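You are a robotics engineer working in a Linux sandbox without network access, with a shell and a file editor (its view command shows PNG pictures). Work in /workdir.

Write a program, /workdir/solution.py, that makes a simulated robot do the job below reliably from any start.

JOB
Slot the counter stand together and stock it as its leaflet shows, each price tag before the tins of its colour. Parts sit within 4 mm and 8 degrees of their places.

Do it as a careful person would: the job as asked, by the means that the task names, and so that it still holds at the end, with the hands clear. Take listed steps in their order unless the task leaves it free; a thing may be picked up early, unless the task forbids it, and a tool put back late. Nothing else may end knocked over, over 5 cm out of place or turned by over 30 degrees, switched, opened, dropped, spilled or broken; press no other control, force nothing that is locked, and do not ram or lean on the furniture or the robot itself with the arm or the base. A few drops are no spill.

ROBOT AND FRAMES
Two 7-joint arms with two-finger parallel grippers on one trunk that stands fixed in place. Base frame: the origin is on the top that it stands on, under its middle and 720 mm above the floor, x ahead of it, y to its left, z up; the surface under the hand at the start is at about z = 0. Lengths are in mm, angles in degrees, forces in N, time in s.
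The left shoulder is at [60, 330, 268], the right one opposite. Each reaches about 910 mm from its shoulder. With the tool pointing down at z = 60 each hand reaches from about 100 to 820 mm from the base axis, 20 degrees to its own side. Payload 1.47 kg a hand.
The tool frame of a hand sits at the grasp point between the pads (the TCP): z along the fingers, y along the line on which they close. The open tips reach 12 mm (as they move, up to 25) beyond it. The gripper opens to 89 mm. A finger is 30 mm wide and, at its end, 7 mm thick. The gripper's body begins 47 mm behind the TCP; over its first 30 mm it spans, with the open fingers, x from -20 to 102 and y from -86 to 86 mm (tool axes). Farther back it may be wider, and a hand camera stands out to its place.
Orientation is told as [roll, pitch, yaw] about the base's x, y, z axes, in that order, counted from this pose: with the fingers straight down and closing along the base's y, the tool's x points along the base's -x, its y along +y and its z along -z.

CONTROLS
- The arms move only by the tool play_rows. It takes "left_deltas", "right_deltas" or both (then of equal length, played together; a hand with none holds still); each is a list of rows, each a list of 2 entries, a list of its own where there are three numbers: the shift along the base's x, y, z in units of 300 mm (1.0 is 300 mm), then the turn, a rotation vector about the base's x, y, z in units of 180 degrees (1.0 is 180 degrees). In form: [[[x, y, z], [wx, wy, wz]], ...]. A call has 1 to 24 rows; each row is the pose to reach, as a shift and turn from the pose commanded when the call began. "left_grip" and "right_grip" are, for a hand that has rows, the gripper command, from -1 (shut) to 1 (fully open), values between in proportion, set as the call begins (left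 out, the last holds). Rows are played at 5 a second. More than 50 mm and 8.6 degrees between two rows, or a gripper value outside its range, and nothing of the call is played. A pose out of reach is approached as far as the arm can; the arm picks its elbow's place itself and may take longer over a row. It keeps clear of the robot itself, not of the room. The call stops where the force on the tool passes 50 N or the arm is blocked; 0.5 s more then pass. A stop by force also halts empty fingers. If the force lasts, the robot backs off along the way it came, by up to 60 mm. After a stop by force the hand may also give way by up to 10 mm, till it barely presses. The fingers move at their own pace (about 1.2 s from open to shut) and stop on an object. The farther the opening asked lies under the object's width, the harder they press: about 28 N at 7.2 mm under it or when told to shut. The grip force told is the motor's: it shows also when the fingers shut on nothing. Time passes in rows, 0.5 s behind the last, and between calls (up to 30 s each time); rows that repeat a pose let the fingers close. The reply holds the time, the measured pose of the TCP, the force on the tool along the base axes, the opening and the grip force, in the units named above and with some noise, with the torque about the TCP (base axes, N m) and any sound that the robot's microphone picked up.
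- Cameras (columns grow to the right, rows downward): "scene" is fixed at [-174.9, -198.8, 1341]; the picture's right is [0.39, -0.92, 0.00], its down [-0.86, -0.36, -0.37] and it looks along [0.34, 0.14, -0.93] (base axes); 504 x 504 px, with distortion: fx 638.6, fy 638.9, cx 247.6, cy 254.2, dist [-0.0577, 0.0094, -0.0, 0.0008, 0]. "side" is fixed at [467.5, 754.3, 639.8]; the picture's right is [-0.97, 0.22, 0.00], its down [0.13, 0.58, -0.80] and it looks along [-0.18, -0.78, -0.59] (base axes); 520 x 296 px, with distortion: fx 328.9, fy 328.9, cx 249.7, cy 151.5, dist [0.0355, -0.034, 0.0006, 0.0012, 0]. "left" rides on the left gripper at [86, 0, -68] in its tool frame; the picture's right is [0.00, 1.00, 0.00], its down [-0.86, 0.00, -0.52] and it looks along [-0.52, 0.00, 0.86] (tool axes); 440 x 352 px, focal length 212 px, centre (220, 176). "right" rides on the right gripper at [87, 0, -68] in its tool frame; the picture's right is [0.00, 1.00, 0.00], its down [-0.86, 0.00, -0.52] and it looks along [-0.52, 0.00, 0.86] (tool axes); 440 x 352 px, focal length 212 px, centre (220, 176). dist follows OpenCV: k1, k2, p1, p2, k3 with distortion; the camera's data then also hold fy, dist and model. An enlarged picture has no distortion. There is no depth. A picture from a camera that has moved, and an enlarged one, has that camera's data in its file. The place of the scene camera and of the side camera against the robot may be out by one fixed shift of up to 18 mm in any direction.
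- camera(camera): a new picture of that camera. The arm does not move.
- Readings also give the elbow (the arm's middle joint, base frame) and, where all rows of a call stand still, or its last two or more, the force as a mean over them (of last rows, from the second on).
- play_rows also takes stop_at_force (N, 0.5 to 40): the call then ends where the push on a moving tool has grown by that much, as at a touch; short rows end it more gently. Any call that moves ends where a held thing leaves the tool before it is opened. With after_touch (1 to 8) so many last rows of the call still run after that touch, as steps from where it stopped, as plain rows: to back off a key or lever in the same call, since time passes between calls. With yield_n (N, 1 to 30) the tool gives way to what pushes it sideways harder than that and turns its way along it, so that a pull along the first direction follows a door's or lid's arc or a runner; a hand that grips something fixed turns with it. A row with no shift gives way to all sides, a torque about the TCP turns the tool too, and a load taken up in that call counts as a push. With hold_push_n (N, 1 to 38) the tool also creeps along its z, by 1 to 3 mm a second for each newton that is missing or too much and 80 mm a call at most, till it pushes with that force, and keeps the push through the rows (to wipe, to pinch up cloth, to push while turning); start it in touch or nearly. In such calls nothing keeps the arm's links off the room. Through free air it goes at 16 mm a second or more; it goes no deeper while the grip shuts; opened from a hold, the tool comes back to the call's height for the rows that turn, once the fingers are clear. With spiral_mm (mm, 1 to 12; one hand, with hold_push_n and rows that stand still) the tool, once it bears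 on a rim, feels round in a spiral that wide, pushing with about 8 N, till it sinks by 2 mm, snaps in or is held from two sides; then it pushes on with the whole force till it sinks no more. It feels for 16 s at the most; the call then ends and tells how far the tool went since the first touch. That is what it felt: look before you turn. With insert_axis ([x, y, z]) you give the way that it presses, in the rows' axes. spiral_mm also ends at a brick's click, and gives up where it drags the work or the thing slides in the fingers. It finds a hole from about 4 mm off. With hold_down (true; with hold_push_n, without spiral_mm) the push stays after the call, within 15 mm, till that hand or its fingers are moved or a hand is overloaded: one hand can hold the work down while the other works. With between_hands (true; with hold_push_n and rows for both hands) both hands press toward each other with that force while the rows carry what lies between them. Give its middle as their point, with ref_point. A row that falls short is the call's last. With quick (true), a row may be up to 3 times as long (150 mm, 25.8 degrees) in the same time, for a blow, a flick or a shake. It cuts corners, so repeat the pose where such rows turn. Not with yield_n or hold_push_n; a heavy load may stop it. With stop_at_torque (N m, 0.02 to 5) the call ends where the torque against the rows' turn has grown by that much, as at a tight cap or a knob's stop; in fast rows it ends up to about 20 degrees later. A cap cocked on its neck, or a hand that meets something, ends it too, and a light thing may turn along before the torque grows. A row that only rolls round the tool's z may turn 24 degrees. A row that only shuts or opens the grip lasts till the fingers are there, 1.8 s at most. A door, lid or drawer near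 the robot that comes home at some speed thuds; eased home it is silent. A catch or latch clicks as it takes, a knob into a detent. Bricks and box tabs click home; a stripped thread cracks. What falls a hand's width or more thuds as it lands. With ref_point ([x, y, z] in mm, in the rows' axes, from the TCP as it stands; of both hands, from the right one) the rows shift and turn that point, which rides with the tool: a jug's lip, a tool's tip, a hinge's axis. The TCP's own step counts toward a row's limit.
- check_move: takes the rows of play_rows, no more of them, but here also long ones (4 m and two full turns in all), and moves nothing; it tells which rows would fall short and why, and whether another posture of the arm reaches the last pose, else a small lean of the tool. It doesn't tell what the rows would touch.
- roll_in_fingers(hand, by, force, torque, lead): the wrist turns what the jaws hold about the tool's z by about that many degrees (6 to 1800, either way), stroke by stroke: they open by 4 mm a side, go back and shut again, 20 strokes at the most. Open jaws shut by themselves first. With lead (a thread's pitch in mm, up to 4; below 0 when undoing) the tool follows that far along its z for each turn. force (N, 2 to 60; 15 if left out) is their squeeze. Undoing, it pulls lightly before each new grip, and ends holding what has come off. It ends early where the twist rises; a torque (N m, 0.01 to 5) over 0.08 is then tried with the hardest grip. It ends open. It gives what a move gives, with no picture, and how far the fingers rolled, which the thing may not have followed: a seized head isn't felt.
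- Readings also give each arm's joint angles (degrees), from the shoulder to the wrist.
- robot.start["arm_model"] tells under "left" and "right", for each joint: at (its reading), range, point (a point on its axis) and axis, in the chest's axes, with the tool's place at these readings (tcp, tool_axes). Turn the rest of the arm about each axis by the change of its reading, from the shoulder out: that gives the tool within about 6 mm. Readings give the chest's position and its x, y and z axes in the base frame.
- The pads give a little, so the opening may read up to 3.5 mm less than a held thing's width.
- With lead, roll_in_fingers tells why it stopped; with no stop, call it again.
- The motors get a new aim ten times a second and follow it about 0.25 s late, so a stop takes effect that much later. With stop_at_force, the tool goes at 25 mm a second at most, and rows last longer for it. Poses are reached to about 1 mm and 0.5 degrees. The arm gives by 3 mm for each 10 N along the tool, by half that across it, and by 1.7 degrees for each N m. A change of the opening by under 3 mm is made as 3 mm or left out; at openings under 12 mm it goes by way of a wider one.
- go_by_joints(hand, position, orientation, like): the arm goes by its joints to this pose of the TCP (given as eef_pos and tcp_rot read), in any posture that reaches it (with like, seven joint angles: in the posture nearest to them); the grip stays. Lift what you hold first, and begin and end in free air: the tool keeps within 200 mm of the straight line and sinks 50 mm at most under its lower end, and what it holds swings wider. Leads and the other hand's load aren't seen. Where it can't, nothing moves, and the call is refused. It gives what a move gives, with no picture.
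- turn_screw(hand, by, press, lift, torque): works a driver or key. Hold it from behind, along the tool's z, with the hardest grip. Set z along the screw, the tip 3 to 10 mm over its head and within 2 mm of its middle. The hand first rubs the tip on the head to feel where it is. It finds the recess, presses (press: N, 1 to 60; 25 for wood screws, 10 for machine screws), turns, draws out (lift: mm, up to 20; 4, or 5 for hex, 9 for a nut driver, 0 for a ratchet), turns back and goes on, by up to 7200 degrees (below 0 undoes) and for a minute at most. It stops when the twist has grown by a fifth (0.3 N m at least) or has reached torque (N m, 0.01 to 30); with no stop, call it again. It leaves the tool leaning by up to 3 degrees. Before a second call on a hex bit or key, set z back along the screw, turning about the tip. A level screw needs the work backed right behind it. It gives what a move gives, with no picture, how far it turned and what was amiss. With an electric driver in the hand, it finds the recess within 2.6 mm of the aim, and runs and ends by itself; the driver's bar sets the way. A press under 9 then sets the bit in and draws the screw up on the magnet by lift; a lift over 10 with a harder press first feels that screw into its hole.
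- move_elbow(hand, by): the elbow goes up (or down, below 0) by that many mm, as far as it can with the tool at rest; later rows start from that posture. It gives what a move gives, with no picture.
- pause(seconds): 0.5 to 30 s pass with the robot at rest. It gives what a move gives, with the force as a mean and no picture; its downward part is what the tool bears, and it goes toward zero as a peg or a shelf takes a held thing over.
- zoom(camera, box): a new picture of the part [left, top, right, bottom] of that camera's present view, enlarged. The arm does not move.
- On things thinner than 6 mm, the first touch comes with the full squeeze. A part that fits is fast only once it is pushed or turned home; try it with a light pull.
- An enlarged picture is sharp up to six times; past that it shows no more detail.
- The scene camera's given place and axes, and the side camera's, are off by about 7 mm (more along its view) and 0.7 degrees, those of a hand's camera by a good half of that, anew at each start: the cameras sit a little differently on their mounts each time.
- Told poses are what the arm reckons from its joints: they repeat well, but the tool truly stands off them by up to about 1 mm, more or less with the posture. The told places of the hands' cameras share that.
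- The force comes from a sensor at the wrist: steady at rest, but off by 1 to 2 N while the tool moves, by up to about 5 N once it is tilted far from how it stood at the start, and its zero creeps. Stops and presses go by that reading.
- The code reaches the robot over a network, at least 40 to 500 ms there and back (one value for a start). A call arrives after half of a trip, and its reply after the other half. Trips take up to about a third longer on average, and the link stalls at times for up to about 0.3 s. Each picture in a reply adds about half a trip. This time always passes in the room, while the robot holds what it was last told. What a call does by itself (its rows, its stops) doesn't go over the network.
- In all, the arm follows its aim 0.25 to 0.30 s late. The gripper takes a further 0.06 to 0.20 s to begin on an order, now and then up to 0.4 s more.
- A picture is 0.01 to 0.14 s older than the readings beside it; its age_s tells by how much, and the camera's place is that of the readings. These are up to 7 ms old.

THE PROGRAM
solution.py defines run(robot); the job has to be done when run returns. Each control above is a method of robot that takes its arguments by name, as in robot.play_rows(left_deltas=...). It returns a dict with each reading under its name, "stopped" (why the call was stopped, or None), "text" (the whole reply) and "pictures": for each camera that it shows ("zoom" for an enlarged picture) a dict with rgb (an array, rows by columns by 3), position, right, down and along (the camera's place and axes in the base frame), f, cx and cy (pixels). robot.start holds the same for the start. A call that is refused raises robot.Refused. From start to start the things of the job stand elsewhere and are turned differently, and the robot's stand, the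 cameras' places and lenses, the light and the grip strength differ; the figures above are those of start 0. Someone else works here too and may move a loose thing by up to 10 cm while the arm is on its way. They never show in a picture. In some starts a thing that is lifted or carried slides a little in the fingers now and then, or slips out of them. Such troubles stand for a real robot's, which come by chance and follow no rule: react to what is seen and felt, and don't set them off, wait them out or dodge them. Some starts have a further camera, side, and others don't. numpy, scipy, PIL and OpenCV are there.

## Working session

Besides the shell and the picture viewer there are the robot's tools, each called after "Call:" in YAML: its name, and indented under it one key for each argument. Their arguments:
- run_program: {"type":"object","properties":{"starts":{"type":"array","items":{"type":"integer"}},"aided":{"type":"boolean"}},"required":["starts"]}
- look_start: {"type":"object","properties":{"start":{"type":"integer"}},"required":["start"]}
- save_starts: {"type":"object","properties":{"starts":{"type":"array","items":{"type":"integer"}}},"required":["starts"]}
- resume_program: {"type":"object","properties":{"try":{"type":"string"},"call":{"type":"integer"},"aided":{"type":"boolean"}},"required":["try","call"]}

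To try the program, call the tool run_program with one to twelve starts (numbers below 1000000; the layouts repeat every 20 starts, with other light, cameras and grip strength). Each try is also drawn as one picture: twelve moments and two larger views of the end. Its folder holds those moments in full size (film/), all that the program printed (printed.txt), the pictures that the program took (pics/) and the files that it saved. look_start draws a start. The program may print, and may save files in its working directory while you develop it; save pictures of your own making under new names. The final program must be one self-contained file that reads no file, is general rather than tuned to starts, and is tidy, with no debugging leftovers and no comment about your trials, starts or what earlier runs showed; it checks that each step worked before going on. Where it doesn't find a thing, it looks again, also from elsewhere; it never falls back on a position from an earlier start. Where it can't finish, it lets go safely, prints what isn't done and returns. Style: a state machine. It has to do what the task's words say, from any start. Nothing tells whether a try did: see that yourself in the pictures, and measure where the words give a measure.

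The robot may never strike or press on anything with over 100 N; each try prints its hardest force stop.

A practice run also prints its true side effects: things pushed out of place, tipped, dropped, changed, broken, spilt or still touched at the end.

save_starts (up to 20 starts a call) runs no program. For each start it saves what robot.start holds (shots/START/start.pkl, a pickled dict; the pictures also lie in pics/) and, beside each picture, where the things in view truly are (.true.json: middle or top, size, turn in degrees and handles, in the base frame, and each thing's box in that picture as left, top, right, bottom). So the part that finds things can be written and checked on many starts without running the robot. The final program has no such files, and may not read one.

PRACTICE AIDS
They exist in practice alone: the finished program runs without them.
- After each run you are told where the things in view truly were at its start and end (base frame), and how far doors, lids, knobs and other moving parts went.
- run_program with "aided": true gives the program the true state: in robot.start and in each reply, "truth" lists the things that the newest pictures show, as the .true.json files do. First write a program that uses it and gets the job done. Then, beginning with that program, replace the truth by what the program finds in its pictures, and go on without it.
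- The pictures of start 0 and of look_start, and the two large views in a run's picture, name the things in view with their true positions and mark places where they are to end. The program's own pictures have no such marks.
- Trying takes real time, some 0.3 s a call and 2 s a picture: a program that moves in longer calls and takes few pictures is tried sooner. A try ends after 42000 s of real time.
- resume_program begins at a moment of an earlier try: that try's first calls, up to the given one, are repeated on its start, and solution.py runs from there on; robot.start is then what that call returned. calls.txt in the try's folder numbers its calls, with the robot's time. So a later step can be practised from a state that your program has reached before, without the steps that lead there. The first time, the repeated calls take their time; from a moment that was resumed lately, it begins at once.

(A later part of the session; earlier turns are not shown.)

```bash
cd /workdir && cat src/50_arm.py src/60_cell.py
```

```text
# -------------------------------------------------------------------- arms

class Setback(Exception):
    """A step did not work; the state machine looks again and tries anew."""


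class Unseen(Setback):
    """Something could not be brought into view."""


def ball_gaps(middles, radii, others, other_radii):
    """Least gap, for each set of balls in middles (n, k, 3), to the other balls."""
    squares = ((middles**2).sum(-1)[..., None] + (others**2).sum(-1)[..., None, :]
               - 2 * middles @ np.swapaxes(others, -1, -2))
    return (np.sqrt(np.maximum(squares, 0)) - radii[:, None] - other_radii).min((-1, -2))


def room_for(middles, radii, bodies, within=40):
    """Least gap, up to `within`, from each set of balls (n, k, 3) to the bodies."""
    room = np.full(len(middles), float(within))
    reach = within + np.max(radii)
    low, high = middles.min(1) - reach, middles.max(1) + reach
    for body in bodies:
        corners = body.corners
        near = ((low < corners.max(0)) & (high > corners.min(0))).all(-1) & (room > -5)
        if near.any():
            room[near] = np.minimum(room[near], (body.distance(middles[near], reach) - radii).min(-1))
    return room


def hand_room(tools, gap, bodies, within=40):
    """Least gap from the gripper, at each tool pose, to the bodies and the table."""
    middles, radii = gripper_balls(round(gap))
    middles = apply(tools, middles)
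    return np.minimum(room_for(middles, radii, bodies, within), (middles[..., 2] - radii).min(-1))


def hand_balls(tools, gap):
    """A few large balls round the gripper."""
    balls = np.array([(0, 14, 0, 26), (0, -14, 0, 26), (0, 36, -48, 28), (0, -36, -48, 28),
                      (0, 0, -105, 54), (88, 0, -80, 24)], float)
    balls[:, 1] += np.sign(balls[:, 1]) * max(gap - 50, 0) * 0.6
    return apply(tools, balls[:, :3]), balls[:, 3]


def cheapest_way(costs, free, most_trials=150):
    """The stops from 0 to 1 on the cheapest way whose legs are all free, or None."""
    free = lru_cache(maxsize=None)(free)
    for _ in range(most_trials):
        before, way = dijkstra(costs, indices=0, return_predecessors=True)[1], [1]
        while way[0] > 0:
            way.insert(0, before[way[0]])
        if way[0] < 0:
            break
        legs = list(zip(way[:-1], way[1:]))
        blocked = next((leg for leg in legs[-1:] + legs if not free(*leg)), None)
        if blocked is None:
            return way
        costs[blocked] = np.inf
    return None


class Balls:
    """An arm's links as they stand in a camera's way."""

    def __init__(self, middles, radii):
        self.middles, self.radii = middles, radii

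    def hides(self, eye, points, grown):
        rays, middles = unit(points - eye), self.middles - eye
        nearest = np.clip(rays @ middles.T, 0, norm(points - eye)[:, None])[..., None] * rays[:, None]
        return (norm(nearest - middles) < self.radii + grown).any(-1)


class Arm:
    """One arm: its readings, its clearance in the model, and its moves."""

    TRAVEL_ROOM, LEAST_ROOM = 25, 12
    RESTS = ([(swing, -45, 0, 105, 0, 120) for swing in (-35, 0)]
             + [(swing, -15, 0, 70, 0, 125) for swing in (-10, -35, -65, -95, -125)])

    def __init__(self, cell, hand):
        self.cell, self.hand = cell, hand
        self.load, self.hold = None, None  # the part in the fingers and its pose in the tool frame
        self.sore_spots = []  # tool poses at which something went wrong
        self.target = self.tool  # the pose last commanded, from which rows count
        self.trail = []  # the postures by which the arm last came

    def reading(self, name):
        return np.array(self.cell.readings[f"{self.hand}_{name}"], float)

    @property
    def other(self):
        return next(arm for arm in self.cell.arms.values() if arm is not self)

    @property
    def tool(self):
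        turn = Rotation.from_euler("xyz", self.reading("tcp_rot"), degrees=True)
        return pose_of(self.reading("eef_pos"), turn.as_rotvec(degrees=True)) @ DOWN

    @property
    def joints(self):
        return self.reading("joint angles")

    @property
    def gap(self):
        return float(np.clip(self.reading("finger_gap"), 0, FULL_GAP))

    @property
    def force(self):
        return self.reading("ft_force")

    def screens(self):
        """The parts of this arm that may hide something."""
        return [Balls(*arm_balls(self.hand, self.joints))] + [
            Body("gripper", shape, pose=self.tool) for shape in (fingers(round(self.gap)), HOUSING)]

    # clearance

    def balls(self, joints):
        """Balls round the whole arm, from its column to its load."""
        tools = link_poses(self.hand, joints)[-1]
        sets = [arm_balls(self.hand, joints), hand_balls(tools, self.gap)]
        if self.load is not None:
            spots = grid(*(span(half - 14, 30) if half > 25 else [0] for half in self.load.shape.high))
            sets.append((apply(tools @ self.hold, spots), np.full(len(spots), 22)))
        middles, radii = zip(*sets)
        return np.concatenate(middles, -2), np.concatenate(radii)

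    def elbow_room(self, joints, other_joints):
        """Least gap, in each posture, to the other arm in the given one."""
        return ball_gaps(*self.balls(joints), *self.other.balls(other_joints)) - SELF_MARGIN

    def link_room(self, joints, bodies):
        """Least gap, in each posture, from the links to the bodies and from the hand to its own column."""
        middles, radii = self.balls(joints)
        column, links = len(LINK_BALLS[0] + LINK_BALLS[1]), sum(map(len, LINK_BALLS.values()))
        return np.minimum(room_for(middles[:, column:links], radii[column:links], bodies),
                          ball_gaps(middles[:, links:], radii[links:], middles[:, :column], radii[:column]))

    def room(self, joints, alone=False):
        """Least gap, in each posture, from the arm, its hand and its load to anything else."""
        tools, bodies = link_poses(self.hand, joints)[-1], self.cell.obstacles()
        room = np.minimum(self.link_room(joints, bodies), hand_room(tools, self.gap, bodies))
        if not alone:
            room = np.minimum(room, self.elbow_room(joints, self.other.joints))
        if self.load is not None:
            points = apply(tools @ self.hold, self.load.shape.feelers[::2])
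            room = np.minimum(room, np.minimum(room_for(points, 0, bodies), points[..., 2].min(-1)))
        return room

    # routes

    def stretch(self, start, end):
        """Postures, some 20 mm or 4 degrees of the tool apart, on the straight way in joint space."""
        tools = link_poses(self.hand, np.linspace(start, end, 11))[-1]
        shift, turn = apart(tools[:-1], tools[1:])
        return np.linspace(start, end, int(np.maximum(shift / 20, turn / 4).sum()) + 3)

    def stops_between(self, ends, scattered):
        """The two end postures, then others through which a way between them may lead."""
        stops = [*ends, *self.trail]
        for joints in ends:
            raised = posture(self.hand, moved(link_poses(self.hand, joints)[-1], np.outer((50, 110, 180, 260), Z)))
            stops += [stop for stop in raised if np.abs(stop - joints).max() < 70]
        for swing, roll in (*ends[:, ::6], *grid([42], np.linspace(*ends[:, 6], 3))):
            stops += [(swing, -38, 0, 120, 0, 98, roll), (swing, -12, 0, 92, 0, 100, roll)]
        more = CHANCE.choice(stops, scattered) + CHANCE.normal(0, (18, 12, 0, 14, 20, 20, 35), (scattered, 7))
        more = more[((more > JOINTS_LOW) & (more < JOINTS_HIGH)).all(-1)]
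        return np.vstack([stops, more])

    def route(self, goal, alone=False):
        """Postures that lead from here to the goal posture with room all round, or None."""
        ends = np.array([self.joints, goal])
        end_tools, end_room = link_poses(self.hand, ends)[-1], self.room(ends, alone)

        def roomy(joints, wanted):
            """Whether each posture has the wanted room, or near an end about as much as there is."""
            shift, turn = (values.reshape(2, -1) for values in apart(
                np.repeat(end_tools, len(joints), 0), np.tile(link_poses(self.hand, joints)[-1], (2, 1, 1))))
            need = np.minimum(0.7 * end_room, end_room - 2)[:, None] + 0.003 * wanted * (shift + 2 * turn)
            return self.room(joints, alone) >= np.minimum(need.min(0), wanted)

        def free(start, end, wanted):
            joints = self.stretch(start, end)
            return all(roomy(joints[first::3], wanted).all() for first in (1, 2, 0))

        for wanted, scattered in ((self.TRAVEL_ROOM, 0), (self.TRAVEL_ROOM, 60), (self.LEAST_ROOM, 90)):
            stops = self.stops_between(ends, scattered)
            stops = np.vstack([ends, stops[2:][roomy(stops[2:], wanted)]])
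            costs = np.abs((stops[:, None] - stops) * [1.6, 1.4, 1, 1.4, 1, 1, 1])
            costs = costs.max(-1) + 0.2 * costs.sum(-1) + 15 + 0.004 * bool(scattered) * costs.max(-1) ** 2
            if self.load is not None:
                costs += 0.3 * link_poses(self.hand, stops)[-1][:, 2, 3]
            way = cheapest_way(costs, lambda first, second: free(stops[first], stops[second], wanted))
            if way:
                return stops[way]
        return None

    # moves by the joints

    def arrived(self, tool, reply, slack=8):
        there = not reply["stopped"] and apart(self.tool, tool)[0] < slack
        self.target = tool if there else self.tool
        return there

    def follow(self, way):
        if way is None:
            raise Setback(f"the {self.hand} arm has no free way")
        self.trail = way
        for start, end in zip(way[:-1], way[1:]):
            count = int(np.ceil(np.abs((end - start) / [55, 50, 60, 60, 90, 90, 170]).max()))
            for joints in np.linspace(start, end, count + 1)[1:]:
                tool = link_poses(self.hand, joints)[-1]
                turn = Rotation.from_matrix((tool @ DOWN)[:3, :3]).as_euler("xyz", degrees=True)
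                reply = self.cell.call("go_by_joints", hand=self.hand, position=tool[:3, 3].tolist(),
                                       orientation=turn.tolist(), like=joints.tolist())
                if not self.arrived(tool, reply):
                    raise Setback(f"the {self.hand} arm was stopped on its way")

    def travel(self, goal, *later):
        """Go through free air to a posture; the other arm makes way, also for the later ones."""
        needed = np.array([goal, *later])
        if np.isnan(needed).any():
            raise Setback(f"a pose is out of the {self.hand} arm's reach")
        way = self.route(goal) if self.elbow_room(needed, self.other.joints).min() > self.TRAVEL_ROOM else None
        if way is None:
            way = self.route(goal, alone=True)
            if way is not None:
                self.other.make_way(np.vstack([needed, *map(self.stretch, way[:-1], way[1:])]))
                way = self.route(goal)
        self.follow(way)

    def rests(self):
        """Drawn-in postures beside the work, with the wrist's roll as it is."""
        return np.array([(*rest, np.clip(self.joints[6], -140, 140)) for rest in self.RESTS])

    def make_way(self, postures):
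        """Go to a rest that leaves room for these postures of the other arm."""
        rests = sorted(self.rests(), key=lambda rest: -min(self.other.elbow_room(postures, rest).min(), 60))
        if np.abs(rests[0] - self.joints).max() > 5:
            self.follow(next((way for way in map(self.route, rests) if way is not None), None))

    def park(self):
        self.make_way(self.other.joints[None])

    def draw_in(self):
        """Bring the hand up and back to its own column, through the space that the arm fills."""
        out = self.tool[:3, 3] - shoulder(self.hand)
        swing = SENSE[self.hand] * np.degrees(np.arctan2(out[1], out[0]))
        self.follow(np.array([self.joints, [swing, *self.rests()[0, 1:]]]))

    # moves of the tool

    def play(self, tools, gap=None, **options):
        """Go through the tool poses, a row each; True if the move was stopped."""
        if gap is not None:
            options[f"{self.hand}_grip"] = float(np.clip(2 * gap / FULL_GAP - 1, -1, 1))
        for first in range(0, len(tools), 22):
            some, here = tools[first:first + 22], self.target
            rows = np.stack([(some - here)[:, :3, 3] / 300, turn_of(some @ inv(here)) / 180], 1)
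            reply = self.cell.call("play_rows", **{f"{self.hand}_deltas": rows.tolist()}, **options)
            if not self.arrived(some[-1], reply, 8 + 0.5 * options.get("stop_at_force", 0)):
                return True
        return False

    def glide(self, tool, step=30, **options):
        """Go straight to the tool pose, `step` mm a row; True if the move was stopped."""
        here = self.target
        shift, turn = tool[:3, 3] - here[:3, 3], turn_of(inv(here) @ tool)
        count = int(max(norm(shift) / step, norm(turn) / min(7.5, step))) + 1
        parts = np.arange(1, count + 1)[:, None] / count
        return self.play(moved(here @ pose_of(turn=parts * turn), parts * shift), **options)

    def feel_to(self, tool, step=5, force=6):
        """Go straight to the tool pose, slowly; something in the way is a setback."""
        if self.glide(tool, step, stop_at_force=force):
            raise Setback(f"the {self.hand} hand met something")

    def set_gap(self, gap):
        if abs(gap - self.gap) > 1:
            self.play(self.target[None], gap)

    def rise(self):
        """Lift the hand straight out of any tight place."""
        tools = moved(self.tool, np.outer(np.arange(0, 260, 20), way_up(self.tool)))
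        joints = posture(self.hand, tools)
        joints[0] = self.joints
        tools, joints = tools[~np.isnan(joints[:, 0])], joints[~np.isnan(joints[:, 0])]
        free = np.minimum(self.room(joints, alone=True), self.TRAVEL_ROOM).argmax()
        if free:
            with suppress(Setback):
                self.glide(tools[free], 10)


# -------------------------------------------------------------------- cell

class Cell:
    """The robot, its cameras, and the model of what stands round it."""

    def __init__(self, robot):
        self.robot, self.readings = robot, dict(robot.start)
        self.arms = {hand: Arm(self, hand) for hand in HANDS}
        self.whim = 0  # how much chance has a say in where to look from
        self.forget()
        self.mounts = {hand: inv(arm.tool) @ self.cameras[hand].whole.eye for hand, arm in self.arms.items()}

    def forget(self):
        """Know nothing but the robot, and its cameras as they are told."""
        self.cameras = {name: Camera(name, picture) for name, picture in self.robot.start["pictures"].items()}
        self.bodies = [Body("pole", POLE, pose=np.eye(4))]
        self.keep_out = [HEAD, LOW_ZONE, TALL_ZONE]

    def call(self, control, **arguments):
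        try:
            reply = getattr(self.robot, control)(**arguments)
        except self.robot.Refused as refusal:
            raise Setback(f"{control} was refused: {refusal}") from refusal
        self.readings.update(reply)
        for arm in self.arms.values():
            if arm.load is not None:
                arm.load.pose = arm.tool @ arm.hold
        return reply

    def known(self):
        return [body for body in self.bodies if body.own_pose is not None]

    def obstacles(self):
        loads = [arm.load for arm in self.arms.values()]
        return [body for body in self.known() if body not in loads] + [
            Body("zone", shape, pose=np.eye(4)) for shape in self.keep_out]

    def station(self, name):
        camera = self.cameras[name]
        if name in HANDS:
            camera.whole.station.pose = self.arms[name].tool @ self.mounts[name]
        return Station(camera, camera.whole.station.pose,
                       [screen for arm in self.arms.values() for screen in arm.screens()])

    def shoot(self, station, points=None, grain=0.5):
        """Up to four enlarged views that cover the points, at about `grain` mm a pixel or finer."""
        whole = station.camera.whole
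        boxes = [np.r_[0, 0, whole.size]]
        if points is not None:
            pixels, margin = whole.pixels(points), 2 + 8 / whole.pixel_size(points.mean(0))
            low = np.clip(pixels.min(0) - margin, 0, whole.size)
            size = np.clip(pixels.max(0) + margin, 0, whole.size) - low
            zoom = np.clip(whole.pixel_size(points.mean(0)) / grain, 1, 6)
            counts = np.clip(np.ceil(size * zoom / whole.size - 0.2), 1, 2)
            half = whole.size * np.clip((size / counts / whole.size).max(), 1 / 6, 1) / 2
            middles = np.clip(low + (grid(*map(np.arange, counts)) + 0.5) * size / counts, half, whole.size - half)
            boxes = np.hstack([middles - half, middles + half])
        return [View(station, self.call("zoom", camera=station.camera.name, box=box.tolist())["pictures"]["zoom"])
                for box in boxes]

    def viewpoints(self, arm, points, towards):
        """Postures from which the arm's camera sees the points, each with a cost, the best first."""
        middle = (points.min(0) + points.max(0)) / 2
        nearest = max(1.7 * norm(points - middle).max(), 190)
        ways = grid(np.arange(0, 360, 20), (15, 30, 45, 60))
        ways = np.vstack([Rotation.from_euler("ZY", ways, degrees=True).apply(Z), unit(towards)])
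        offsets = np.vstack([ways * (nearest + more) for more in (0, 70, 160, 270)])
        bodies = [*self.known(), Balls(*arm_balls(arm.other.hand, arm.other.joints)), *arm.other.screens()[1:]]
        here = arm.tool @ self.mounts[arm.hand]
        into_tool = inv(self.mounts[arm.hand] @ pose_of(turn=10 * X))
        rolls = pose_of(turn=np.outer(np.arange(0, 360, 20), Z))
        joints, costs = [], []
        for index, offset in enumerate([here[:3, 3] - middle, *offsets]):
            astray = angle(offset, np.array(towards)).min()
            if astray > 75:
                continue
            tools = frame(middle + offset, X, -offset) @ rolls @ into_tool if index else arm.tool[None]
            postures = posture(arm.hand, tools) if index else arm.joints[None]
            usable = ~np.isnan(postures[:, 0])
            if not usable.any():
                continue
            hidden = np.any([body.hides(middle + offset, points, -0.3) for body in bodies], 0)
            local = apply(inv(tools[usable] @ self.mounts[arm.hand]), points)
            beside = (np.abs(local[..., :2] / np.maximum(local[..., 2:], 1) + (0, 0.2)) > (1, 0.62)).any(-1)
            joints.append(postures[usable])
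            costs.append(astray + 90 * (hidden | beside).mean(-1) + 0.03 * norm(offset) + 10 * bool(index)
                         + self.whim * CHANCE.random()
                         + 0.05 * np.abs(postures[usable] - arm.joints).max(-1)
                         + 0.1 * angle(tools[usable, :3, 2], -Z)
                         + 0.08 * np.maximum(SENSE[arm.hand] * tools[usable, 1, 3], 0))
        if not costs:
            return []
        joints, costs = np.vstack(joints), np.concatenate(costs)
        return [(costs[index], arm, joints[index]) for index in np.argsort(costs)]

    def look(self, points, towards, arms=None, busy=None):
        """Bring a hand's camera to where it sees the points, from about one of the directions.

        With `busy`, the other arm stays where it is and keeps room for these postures.
        """
        choices = [choice for arm in arms or self.arms.values()
                   for choice in self.viewpoints(arm, points[thinned(len(points), 60)], towards)]
        tries = 0
        for _, arm, joints in sorted(choices, key=lambda choice: choice[0]):
            if busy is not None and arm.other.elbow_room(busy, joints).min() < 35:
                continue
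            if np.array_equal(joints, arm.joints):
                return self.station(arm.hand)
            if tries < 5 and arm.room(joints[None], busy is None)[0] > 35:
                tries += 1
                if arm.route(joints, busy is None) is not None:
                    arm.travel(joints)
                    return self.station(arm.hand)
        raise Unseen("no place to look from")
```

```bash
cd /workdir && cat src/70_grips.py src/85_planner.py; cat dev/chart.py dev/rv.py dev/mk.py dev/hook.py
```

```text
# ------------------------------------------------------------------- grips

MOST_LEAN = 66
PASSING_WAY = 90  # from how far a hand comes straight up to a part that the other holds out


@dataclass
class Grips:
    """Ways to hold a shape: tool poses in its frame, its width between the pads, and costs."""
    poses: np.ndarray
    width: float
    play: float  # by how much the fingers stand wider before and after
    costs: np.ndarray


def grips_on(corners, frames, play, anchor, leans, offsets, depths, least_area):
    """Grips on a convex block, with the pads across the y axis of each of the frames."""
    corners = apply(inv(frames[0]), corners)
    width, outline = np.ptp(corners[:, 1]), ConvexHull(corners[:, ::2]).equations
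    face = grid(*(np.arange(low + 0.5, high) for low, high in zip(corners.min(0)[::2], corners.max(0)[::2])))
    face = np.insert(face[(face @ outline[:, :2].T + outline[:, 2] < 0).all(-1)], 1, 0, axis=1)
    poses, costs = [], []
    for lean, offset in itertools.product(leans, offsets):
        tool = pose_of(anchor, lean * Y) @ pose_of(offset * X) @ DOWN
        local = apply(inv(tool), face)
        under_pad = np.abs(local[:, 0]) < 14
        for depth in depths if under_pad.any() else ():
            tip = local[under_pad, 2].min() + depth
            touched = face[under_pad & (local[:, 2] < tip - 1)]
            if len(touched) >= least_area:
                lever = abs(touched[:, 0].mean() - face[:, 0].mean())
                poses.append(tool @ pose_of((tip - tip_reach(width)) * Z))
                costs.append(0.5 * lever + 0.25 * abs(lean) + 40 * least_area / len(touched))
    poses = frames[:, None, None] @ np.array(poses) @ yaws([0, 180])[:, None]
    return Grips(poses.reshape(-1, 4, 4), width, play, np.tile(costs, 2 * len(frames)))


def edge_grips(shape):
    """Grips across the upper and lower edges of a board that lies flat; for a side, towards its low end."""
    corners = grid((-42, -12), (-2.5, 2.5), (SIDE.low[2], side_rim(-12))) if shape is SIDE else shape.corners
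    return grips_on(corners, pose_of(corners.mean(0), np.outer((90, -90), X)), 12, 0 * Z, [0],
                    [0] if shape is SIDE else span(100, 20), (3.3, 7, 12), 70)


@lru_cache(maxsize=None)
def grips_for(shape):
    """The grips in which a part can be seated, then those that serve only to pick it up."""
    all_round = span(180, 15)[1:]
    if shape is TIN:
        across = yaws(np.arange(0, 180, 18))
        return [grips_on(TIN.corners, across, 4, 38 * Z, span(54, 9), [0], (18, 24, 31, 38), 330),
                grips_on(TIN.corners, across, 8, 0 * Z, all_round, span(24, 12), (30, 38), 330)]
    if shape is TAG:
        leans = np.r_[span(60, 7.5), 112.5 + span(37.5, 12.5), span(37.5, 12.5) - 112.5]
        return [grips_on(TAG.corners, yaws([0]), 6, 8 * Z, span(50, 10), span(30, 6), (8, 12, 16, 21, 27), 110),
                grips_on(TAG.corners, yaws([90]), 6, 0 * Z, leans, span(20, 4), np.arange(7, 23, 1.5), 45)]
    anchor = (11, 0, side_rim(11) - 10) if shape is SIDE else (shape.high[2] - 10) * Z
    grips = [grips_on(shape.corners, yaws([0]), 8, anchor, span(50, 10), span(60, 15), (16, 22, 30, 37), 380),
             grips_on(shape.corners, yaws([0]), 10, 0 * Z, all_round, span(120, 20), (18, 28), 300)]
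    return grips if shape is CROSS["header"] else [*grips, edge_grips(shape)]


@dataclass
class Move:
    """How a part gets to a goal: by which arm and in which grip."""
    cost: float
    part: Body
    goal: np.ndarray
    arm: Arm
    grip: np.ndarray
    width: float
    play: float
    seat: Seat = None  # none where the part is only put aside
    slides: bool = False  # whether it stays in its row of the rack
    then: object = None  # the other arm's Move, where the part is only held out to it


def way_up(tools):
    """The steepest direction along the pads."""
    across = tools[..., :3, 1]
    return unit(Z - across * across[..., 2:])


def clear_height(shape, pose, bodies):
    """How far the shape has to be lifted from the pose to have room all round."""
    heights = np.arange(55, 240, 15)
    rooms = room_for(apply(moved(pose, np.outer(heights, Z)), shape.feelers), 0, bodies)
    return heights[rooms < 20].max(initial=heights[0] - 15) + 15


def handicaps(arm, tools, gap, height, bodies):
    """What it costs to come down by `height` to each tool pose with that opening; inf if it can't be done."""
    _, firsts, repeats = np.unique(tools.reshape(-1, 16).round(1) + 0.0, axis=0,
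                                   return_index=True, return_inverse=True)
    tools = tools[firsts]
    leans = angle(tools[:, :3, 2], -Z)
    lowest = apply(tools, fingers(round(gap)).corners)[..., 2].min(-1)
    costs = np.where((leans < MOST_LEAN) & (lowest > 1.5), 0.2 * leans, np.inf)
    for spot in arm.sore_spots:
        costs += np.clip(60 - np.add(*apart(spot, tools)), 0, 45)
    for lift in (0, height, height / 2):
        left = np.flatnonzero(costs < np.inf)
        if len(left):
            joints = posture(arm.hand, moved(tools[left], lift * way_up(tools[left])))
            costs[left[np.isnan(joints[:, 0])]] = np.inf
            left, joints = left[costs[left] < np.inf], joints[costs[left] < np.inf]
        for first in range(0, len(left), 200):
            some, postures = left[first:first + 200], joints[first:first + 200]
            others = np.max([arm.elbow_room(postures, rest) for rest in arm.other.rests()[2:]], 0)
            links = np.minimum(arm.link_room(postures, bodies), others) - 4
            hand = hand_room(link_poses(arm.hand, postures)[-1], gap, bodies, 8) - 1
            costs[some] += np.where((links > 0) & (hand > 0), 20 * np.clip(1 - links / 30, 0, 1) ** 2
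                                    + 35 * np.clip(1 - hand / 5, 0, 1) ** 2, np.inf)
    return costs[repeats.ravel()]


def best_move(arms, part, goals, bodies, any_grip=False):
    """The cheapest Move of the part to one of the goals (pose, cost) among the other bodies, or None."""
    best = Move(np.inf, *[None] * 6)
    for arm, grips in itertools.product(arms if goals else (), grips_for(part.shape)[:None if any_grip else 1]):
        poses, extras = (np.array(column) for column in zip(*goals))
        gap, lifts = grips.width + grips.play, [clear_height(part.shape, pose, bodies) for pose in (part.pose, poses[0])]
        picks = np.full(len(grips.costs), np.inf)
        apt = np.flatnonzero(angle(poses[:, None, 2, :3], -grips.poses[:, :3, 2]).min(0) < MOST_LEAN)
        picks[apt] = grips.costs[apt] + handicaps(arm, part.pose @ grips.poses[apt], gap, lifts[0], [*bodies, part])
        bounds = (extras[:, None] + picks).ravel()
        for pairs in np.array_split(np.argsort(bounds), len(bounds) // 400 + 1):
            pairs = pairs[bounds[pairs] < best.cost]
            if not len(pairs):
                break
            ends, holds = poses[pairs // len(picks)], grips.poses[pairs % len(picks)]
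            costs = bounds[pairs] + handicaps(arm, ends @ holds, gap, lifts[1], bodies)
            if costs.min() < best.cost:
                best = Move(costs.min(), part, ends[costs.argmin()], arm, holds[costs.argmin()], grips.width, grips.play)
    return best if best.arm else None


def meeting(give, bodies):
    """The best pose in the air for a part to pass from one hand to the other, or None."""
    take, turns = give.then, pose_of(turn=Rotation.random(2000, 0).as_rotvec(degrees=True))
    turns = turns[np.argsort(np.maximum((turns @ give.grip)[:, 2, 2], (turns @ take.grip)[:, 2, 2]))[:120]]
    poses = (pose_of(grid((250, 330), span(120, 120), (220, 320)))[:, None] @ turns).reshape(-1, 4, 4)
    costs = 0.05 * poses[:, 2, 3] + np.where(room_for(apply(poses, give.part.shape.feelers[::4]), 0, bodies) > 35, 0, np.inf)
    links = []
    for move, height in ((give, 45), (take, PASSING_WAY)):
        costs += handicaps(move.arm, poses @ move.grip, move.width + move.play, height, bodies)
        links += arm_balls(move.arm.hand, np.nan_to_num(posture(move.arm.hand, poses @ move.grip)))
    costs[ball_gaps(*links) < 50] = np.inf
    return poses[costs.argmin()] if costs.min() < np.inf else None


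def best_hand_over(arms, part, goals, bodies):
    """The cheapest Move by which one hand picks a board up and passes it to the other, or None."""
    faces, *others = grips_for(part.shape)
    lift, moves = clear_height(part.shape, part.pose, bodies), []
    for arm in arms:
        puts = np.array([cost + faces.costs + handicaps(arm.other, goal @ faces.poses, faces.width + faces.play,
                                                        clear_height(part.shape, goal, bodies), bodies)
                         for goal, cost in goals])
        for grips in others:
            picks = grips.costs + handicaps(arm, part.pose @ grips.poses, grips.width + grips.play, lift, [*bodies, part])
            for pick in np.argsort(picks)[:min(60, (picks < np.inf).sum())]:
                room = ball_gaps(*hand_balls(faces.poses, faces.width), *hand_balls(grips.poses[pick], grips.width))
                costs = picks[pick] + puts + np.where(room > 1.5 * SELF_MARGIN, np.maximum(40 - room, 0), np.inf)
                goal, put = np.unravel_index(costs.argmin(), costs.shape)
                take = Move(0, part, goals[goal][0], arm.other, faces.poses[put], faces.width, faces.play)
                moves.append(Move(costs.min(), part, None, arm, grips.poses[pick], grips.width, grips.play, then=take))
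    for move in sorted(moves, key=lambda move: move.cost)[:40:4]:
        move.goal = meeting(move, bodies) if move.cost < np.inf else None
        if move.goal is not None:
            return move
    return None


# ----------------------------------------------------------------- planner

class Planner:
    """Chooses the next move: a part into its seat, or else whatever makes that possible."""

    SLIDE = 108  # how far a board can be slid along its row of the rack and still stand

    def __init__(self, cell, layout):
        self.cell, self.layout = cell, layout

    def others(self, part, without=()):
        return [body for body in self.cell.obstacles() if body is not part and body not in without]

    def move_to(self, part, goals, without=(), any_grip=False):
        return best_move(self.cell.arms.values(), part, goals, self.others(part, without), any_grip)

    def free_rows(self, board):
        """Poses in the empty rows of the rack, each with a cost."""
        rows = pose_of(grid([0], span(2 * RACK_PITCH, RACK_PITCH), [RACK_TOP + board.shape.high[2]]))
        poses = (self.layout.rack.pose @ rows[:, None] @ yaws([0, 180])).reshape(-1, 4, 4)
        rooms = room_for(apply(poses, board.shape.feelers), 0, self.others(board, [self.layout.rack]), 90)
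        return [(pose, 0.3 * (90 - room)) for pose, room in zip(poses, rooms) if room > 20]

    def spare_goals(self, part, tilts=(0,)):
        """Poses on the bare table with room all round, each with a cost; for a board, in the rack."""
        if part in self.layout.boards:
            return self.free_rows(part)
        places = grid(np.arange(130, 500, 15), np.arange(-540, 540, 15), [30])
        room = np.min([room_for(places[:, None] + np.outer((-25, 10, 60), Z), 0, self.others(part), 100)]
                      + [norm((places - shoulder(hand))[:, :2]) - 140 for hand in HANDS], 0)
        costs = np.where(room > 45, 0.05 * norm(places - part.place) + 0.5 * (100 - room)
                         + 0.3 * np.maximum(250 - norm(places - self.layout.foot.place), 0), np.inf)
        goals = []
        while len(goals) < 70 * len(tilts) and costs.min() < np.inf:
            place = places[costs.argmin()]
            for tilt, turn in itertools.product(tilts, span(180, 18)[1:]):
                pose = pose_of(place, (heading(part.pose) + turn) * Z) @ pose_of(turn=tilt * X)
                goals.append((moved(pose, -apply(pose, part.shape.corners)[:, 2].min() * Z),
                              costs.min() + 0.05 * abs(turn)))
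            costs[norm(places - place) < 90] = np.inf
        return goals

    def lying_goals(self, part):
        """Spare poses, lying on the table, from which a leaning gripper can stand a tag or tin up."""
        goals = [goal for goal in self.spare_goals(part, (90, -90)) if sum(apart(goal[0], part.pose)) > 45]
        tools = np.reshape([frame(pose[:3, 3] + 8 * Z, end * pose[:3, 0], -Z - pose[:3, 2]) @ pose_of(-28 * Z)
                            for end in (-1, 1) for pose, _ in goals], (-1, 4, 4))
        later = [handicaps(arm, tools, 50, 55, self.others(part)) for arm in self.cell.arms.values()]
        return [(pose, cost + 3 * more) for (pose, cost), more in zip(goals, np.reshape(later, (4, -1)).min(0))
                if more < np.inf]

    def pass_on(self, board, goals, seat, without):
        """A move that passes a fallen board to the other hand, which seats it or else puts it in the rack."""
        for goals, seat in ((goals, seat), (self.free_rows(board), None)):
            move = goals and best_hand_over(self.cell.arms.values(), board, goals, self.others(board, without))
            if move:
                move.then.seat, move.cost = seat, move.cost + 200
                return move
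        return None

    def advance(self, part, seat, without=()):
        """A move into the seat, or one that brings a part that lies about to where it can be taken better."""
        goals = [(self.layout.foot.pose @ pose, cost) for pose, cost in seat.poses(part.shape)]
        move = self.move_to(part, goals, without)
        if move:
            move.seat = seat
        elif not self.layout.stands_ready(part):
            move = self.move_to(part, self.spare_goals(part), without, any_grip=True) or (
                self.pass_on(part, goals, seat, without) if part in self.layout.boards
                else self.move_to(part, self.lying_goals(part), without, any_grip=True))
        return move

    def put_aside(self, move):
        """The move changed, so that it sets the part in hand down in a spare place."""
        goals, grip, bodies = self.spare_goals(move.part), inv(move.arm.hold), self.others(move.part)
        costs = [cost + handicaps(move.arm, (goal @ grip)[None], move.width + move.play, 70, bodies)[0]
                 for goal, cost in goals]
        if min(costs, default=np.inf) == np.inf:
            return None
        return replace(move, goal=goals[np.argmin(costs)][0], grip=grip, seat=None, slides=False, then=None)

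    def clear_way(self, part, seat):
        """A move that takes away a neighbour which leaves the gripper no room at the part."""
        loose = [other for other in self.layout.parts
                 if other is not part and other.base is None and other.pose is not None]
        near = sorted((other.distance(part.corners, 90).min(), index) for index, other in enumerate(loose))
        blockers = [loose[index] for distance, index in near if distance < 90]
        if not self.advance(part, seat, blockers):
            return None
        for other in blockers[::-1]:
            fewer = [blocker for blocker in blockers if blocker is not other]
            if fewer and self.advance(part, seat, fewer):
                blockers = fewer
        moves = (self.slide(blocker, part, seat) if blocker in self.layout.boards and self.layout.stands_ready(blocker)
                 else self.move_to(blocker, self.spare_goals(blocker), any_grip=True) for blocker in blockers)
        return next(filter(None, moves), None)

    def slide(self, board, part, seat):
        """The move along its row of the rack by which a board best makes room for a part."""
        start, rack, options = board.pose, self.layout.rack.pose, []
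        for end in (-self.SLIDE, self.SLIDE):
            goal = moved(start, (end - apply(inv(rack), board.place)[0]) * rack[:3, 0])
            others = [body for body in self.cell.known() if body not in (board, self.layout.rack)]
            if room_for(apply(goal, board.shape.feelers)[None], 0, others)[0] > 20:
                move = self.move_to(board, [(goal, 0)])
                board.pose = goal
                after = self.advance(part, seat)
                board.pose = start
                if move and after:
                    move.cost, move.slides = move.cost + after.cost, True
                    options.append(move)
        return min(options, key=lambda move: move.cost, default=None)

    def next_move(self, seat):
        parts = [part for part in self.layout.parts if part.name == seat.name and part.base is None]
        moves = list(filter(None, (self.advance(part, seat) for part in parts)))
        move = (min(moves, key=lambda move: move.cost, default=None)
                or next(filter(None, (self.clear_way(part, seat) for part in parts)), None))
        if move is None:
            raise Setback(f"there is no way to take the {seat.name}")
        return move


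# chart.py dirs: runs the charting again on the recorded views, and compares with the truth
exec(open('/workdir/dev/replay.py').read()); search=_search
for d in sys.argv[1:]:
    S=pickle.load(open(d+'/states.pkl','rb')); names=[s[0] for s in S]; c=names.index('choose'); cell,lay,V=restore(d,c); t0=time.process_time()
    lay.overview=overview({k:v for k,v in V.items() if k<S[c-1][1]}); ks=[k for k in V if S[c-1][1]<=k<S[c][1]]
    G=[[V[k] for k in g] for _,g in itertools.groupby(ks,lambda k:id(V[k].station))]; pairs=iter([G[-4]+G[-3],G[-2]+G[-1]])
    lay.from_two_sides=lambda *a,**k:next(pairs); lay.wider_looks=lambda:[lay.overview]
    for b in [lay.rack,lay.tray,*lay.parts]: b.pose=None
    lay.find_anywhere(lay.rack,np.arange(-180,0,7.5)); lay.find_boards(); lay.find_goods(); T=truth(int(d.split('start')[1])); o=[]
    for b in lay.parts:
        w=b.name.split(); ts=[t for t in T if w[0] in t['name'] and t['name'].endswith(w[1])]
        o.append('NONE' if b.pose is None else '%.0f'%min([norm(tpose(t,np.mean(t['foot_top_z']))[:3,3]-b.place) for t in ts],default=-1))
    print(d,*o,'cpu %d'%(time.process_time()-t0),'rss',__import__('resource').getrusage(0).ru_maxrss//1000,flush=True)
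# revive(dir,state) -> job, views of that run by (local) call number; uses the hook's notes
exec(open('/workdir/dev/lib.py').read()); exec(open('/workdir/dev/hook.py').read()); _ECHO=True; six=_six
def unpack(r):
    r=dict(r); r['pictures']={k:{**p,'rgb':cv2.imdecode(p['rgb'],-1)} for k,p in r['pictures'].items()}; return r
def revive(d,state):
    job=_revive(pickle.load(open(d+'/jobs.pkl','rb'))[state][2],None); cell=job.cell; at=dict(cell.readings); V={}; st=None
    for i,(name,kw,r) in enumerate(pickle.load(open(d+'/calls.pkl','rb'))):
        if isinstance(r,str): continue
        cell.readings.update(r)
        if name!='zoom': st=None; continue
        if st is None or st.camera.name!=kw['camera']: st=cell.station(kw['camera'])
        V[i]=(st,r)
    class Lazy(dict):
        def __getitem__(s,k):
            v=dict.__getitem__(s,k)
            if isinstance(v,tuple): v=s[k]=View(v[0],unpack(v[1])['pictures']['zoom'])
            return v
    cell.readings=at; return job,cell,job.layout,Lazy(V)
def show(views,shown,bodies,w=520,n=3,crop=None): stack([overlay(v,shown,bodies,w,crop=crop) for v in views],min(n,len(views)),'/workdir/my/m.png')
import re
def zooms(d,state):
    S=pickle.load(open(d+'/states.pkl','rb')); C=pickle.load(open(d+'/calls.pkl','rb'))
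    return [i for i in range(S[state][1],S[state+1][1]) if C[i][0]=='zoom']
# mk.py [runs/dir:state[:python]]... [python statements...]: builds solution.py with the hook, optionally resuming saved jobs
import sys,pickle,subprocess
R={}; rest=[]
for a in sys.argv[1:]:
    if not a.startswith('runs/'): rest.append(a); continue
    d,s,*code=a.split(':',2); j=pickle.load(open(d+'/jobs.pkl','rb'))[int(s)]
    t=float(open(d+'/calls.txt').read().split('\n')[j[1]-1].split()[1]); R[t]=(j,code[0] if code else 'pass'); print('resume',d[5:],j[0],'call',j[1],'t',t)
open('/tmp/hook_x.py','w').write(open('/workdir/dev/hook.py').read()+f'_RESUME={R!r}\nJob.MOST_SETBACKS={4 if R else 12}\n'+'\n'.join(rest)+'\n')
subprocess.run(['/workdir/dev/build.sh','/tmp/hook_x.py'])

# ---- development hook
import pickle as _pk, time as _tm, traceback as _tb
_LOG=[]
def note(*a):
    _LOG.append(' '.join(np.array2string(np.asarray(x),precision=1,suppress_small=True,max_line_width=300) if isinstance(x,np.ndarray) else (f'{x:.2f}' if isinstance(x,float) else str(x)) for x in a))
    if _ECHO: print(_LOG[-1])
_ECHO=False
def support(views, body, bodies):
    """What shares of the body's edges and of its skin the views bear out, and what share they see."""
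    edges = np.concatenate([view.match(body, bodies, 0.8)[2] for view in views])
    skin = apply(body.pose, body.shape.skin)
    colour = np.concatenate([view.read(view.likeness(body.colour), skin[view.sees(skin, bodies, body)])
                             for view in views])
    return edges.sum() / max(len(edges), 1), colour.sum() / max(len(colour), 1), len(edges) / len(body.shape.dots)


def _six(p): return np.r_[p[:3,3],Rotation.from_matrix(p[:3,:3]).as_euler('xyz',degrees=True)]
def _pack(r):
    r=dict(r); r['pictures']={k:{**p,'rgb':cv2.imencode('.png',np.asarray(p['rgb']))[1]} for k,p in (r.get('pictures') or {}).items()}; return r
class _Rec:
    def __init__(s,robot): s._r=robot; s.start=robot.start; s.Refused=robot.Refused; s.calls=[('start',{},_pack(robot.start))]
    def __getattr__(s,name):
        def f(**kw):
            try: r=getattr(s._r,name)(**kw)
            except s.Refused as e: s.calls.append((name,kw,str(e))); note('#',len(s.calls)-1,name,'REFUSED',e); raise
            s.calls.append((name,kw,_pack(r)))
            h=kw.get('hand') or ('left' if 'left_deltas' in kw else 'right' if 'right_deltas' in kw else None)
            if name=='zoom': note('#',len(s.calls)-1,'zoom',kw['camera'],int(r['pictures']['zoom']['f']))
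            if h and name!='check_move':
                j=np.array(r[h+'_joint angles'])
                note('#',len(s.calls)-1,name[:4],h[0],'t',r['time_s'],np.array(r[h+'_eef_pos']),np.array(r[h+'_tcp_rot']),'F',np.array(r[h+'_ft_force']),'gap',r[h+'_finger_gap'],j.round().astype(int),('OFF %d'%np.abs(j-kw['like']).max() if 'like' in kw and np.abs(j-kw['like']).max()>4 else ''),(r['stopped'] or '')[:60],*[l for l in r['text'].split('\n') if 'sound' in l or 'heard' in l])
            return r
        return f
_search=search
def search(views,body,*a,**k):
    t=_tm.process_time(); m=_search(views,body,*a,**k); note('search',body.name,len(views),'merit',float(m),_six(body.pose),np.array(support(views,body,[*{*a[0],body}]))*100,'cpu',_tm.process_time()-t); return m
_rpv=read_plan_view
def read_plan_view(v,l,*a):
    r=_rpv(v,l,*a); note('plan view',r[0],float(r[1]),_six(l.pose)); return r
_CELL=[]; _STATES=[]
_ci=Cell.__init__
def _init(s,robot): _ci(s,robot); _CELL.append(s)
Cell.__init__=_init
def snap(label):
    c=_CELL[-1]; _STATES.append((label,len(getattr(c.robot,'calls',[])),{n:(k.pose,k.cast) for n,k in c.cameras.items()},[(b.name,None if b.own_pose is None else b.pose,b.base is not None) for b in c.bodies]))
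def _wrap_state(name):
    f=getattr(Job,name)
    def g(s):
        snap(name); _keep(s,name); m=s.move; note('==',len(_STATES)-1,name,'t',s.cell.readings['time_s'],m.part.name if m and name not in('choose','inspect') else '')
        try: r=f(s)
        except Setback as e: note('!! SETBACK',e); raise
        m=s.move
        if name=='choose' and r is State.REACH: note('MOVE',m.part.name,m.arm.hand,'cost',int(m.cost),_six(m.part.pose),'->',m.seat.name if m.seat else _six(m.goal),'grip',_six(m.grip@DOWN))
        if name=='aim': note('hold err',_six(m.grip@m.arm.hold))
        if name in('press','set_down'): note('depth',float((m.part.pose-m.goal)[2,3]))
        return r
    setattr(Job,name,g)
for _s in State:
    if _s.value: _wrap_state(_s.value)
_gauge=Layout.gauge
def _gauge2(s,v,part,*a): r=_gauge(s,v,part,*a); note('  gauge',part.name,float(r),len(v)); return r
Layout.gauge=_gauge2
_sits=Job.sits
def _sits2(s,part,seat): r=_sits(s,part,seat); note('sits',part.name,r,_six(inv(s.layout.foot.pose@seat.pose)@part.pose)); return r
Job.sits=_sits2
_climb=climb
def climb(views,body,bodies,*a):
    import sys
    p=body.pose; m=_climb(views,body,bodies,*a); who=sys._getframe(1).f_code.co_name
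    if who not in('search','gauge'): note(' ',who+'0'*(who=='gauge'),body.name,float(m),_six(inv(p)@body.pose),(np.array(support(views,body,bodies))*100).astype(int))
    return m
import io as _io
_NAMED={k:v for k,v in list(globals().items()) if isinstance(v,Shape) or (isinstance(v,type) and v.__module__==Job.__module__)}
_NAMED.update({'CROSS'+k:v for k,v in CROSS.items()}); _NAMED.update({'State.'+k.name:k for k in State})
_IDS={id(v):k for k,v in _NAMED.items()}
def _plain(x,memo):
    if id(x) in _IDS: return ('N',_IDS[id(x)])
    if isinstance(x,(list,tuple,set)): return ('L',type(x),[_plain(y,memo) for y in x])
    if isinstance(x,dict): return ('D',[(_plain(k,memo),_plain(v,memo)) for k,v in x.items() if not(isinstance(k,str) and k=='pictures')])
    if id(type(x)) in _IDS:
        if id(x) not in memo:
            memo[id(x)]=None
            memo[id(x)]=(_IDS[id(type(x))],{k:_plain(v,memo) for k,v in vars(x).items() if k not in('robot','overview','rgb','maps','edge_maps','crests','chroma','brightness','slopes','screens')})
        return ('O',id(x))
    return ('V',x)
def _keep(job,name):
    memo={}; top=_plain(job,memo); _JOBS.append((name,_BASE+len(job.cell.robot.calls)-1,_pk.dumps((top,memo))))
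def _revive(blob,robot):
    top,memo=_pk.loads(blob); objs={k:object.__new__(_NAMED[v[0]]) for k,v in memo.items()}
    def f(x): return _NAMED[x[1]] if x[0]=='N' else x[1](map(f,x[2])) if x[0]=='L' else {f(k):f(v) for k,v in x[1]} if x[0]=='D' else objs[x[1]] if x[0]=='O' else x[1]
    for k,v in memo.items(): vars(objs[k]).update({a:f(b) for a,b in v[1].items()})
    job=f(top); job.cell.robot=robot; job.cell.whim=getattr(job.cell,'whim',0); job.layout and setattr(job.layout,'overview',[]); _CELL.append(job.cell); return job
_JOBS=[]; _BASE=0; _RESUME=None; _DROPS={}; _STOP=None; _MORE=1
class _Halt(BaseException): pass
_carry=Job.carry
def _carry2(s):
    """_DROPS: name -> list of shares of the way at which the fingers open"""
    m=s.move; arm=m.arm
    if _DROPS and m.seat:
        share=_DROPS.pop(0)
        if isinstance(share,tuple):
            tools=pose_of(share[:3])@yaws(share[3]+span(180,10)[np.argsort(np.abs(span(180,10)))])@pose_of(turn=share[4:7])@DOWN; J=posture(arm.hand,tools); J=J[~np.isnan(J[:,0])]
            arm.travel(J[arm.room(J,True)>15][0]); note('DROP',m.part.name,_six(m.part.pose)); arm.set_gap(m.width+20); arm.set_gap(0); raise Setback('dropped')
        if share is not None:
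            follow=Arm.follow
            def part_way(a,way):
                if a is not arm: return follow(a,way)
                t=share*(len(way)-1); k=min(int(t),len(way)-2); follow(a,np.vstack([way[:k+1],way[k]+(t-k)*(way[k+1]-way[k])]))
                note('DROP',m.part.name,_six(m.part.pose)); a.set_gap(m.width+12); a.set_gap(0); raise Setback('dropped')
            Arm.follow=part_way
            try: s.hover(m.goal,inv(arm.hold))
            finally: Arm.follow=follow
    return _carry(s)
Job.carry=_carry2
_choose=Job.choose
def _choose2(s):
    if _STOP is not None and sum(x.part is not None for x in s.seats)>=_STOP: snap('choose'); _keep(s,'choose'); raise _Halt
    return _choose(s)
Job.choose=_choose2
def run(robot):
    rec=_Rec(robot)
    try:
        if _RESUME:
            j,code=_RESUME[min(_RESUME,key=lambda t:abs(t-robot.start['time_s']))]; exec(code+f';_BASE={j[1]}',globals()); job=_revive(j[2],rec)
            if _MORE: globals()['_STOP']=sum(x.part is not None for x in job.seats)+_MORE
            job.setbacks=0; job.run(State(j[0]))
        else: Job(rec).run()
    except _Halt: pass
    except Exception: note(_tb.format_exc()); print(_tb.format_exc()[-700:])
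    finally:
        import resource; note('rss',resource.getrusage(0).ru_maxrss//1000,'cpu',int(_tm.process_time()))
        snap('end'); _pk.dump(_STATES,open('states.pkl','wb')); _pk.dump(_JOBS,open('jobs.pkl','wb'))
        open('log.txt','w').write('\n'.join(_LOG)+'\n'); _pk.dump(rec.calls,open('calls.pkl','wb'))
```

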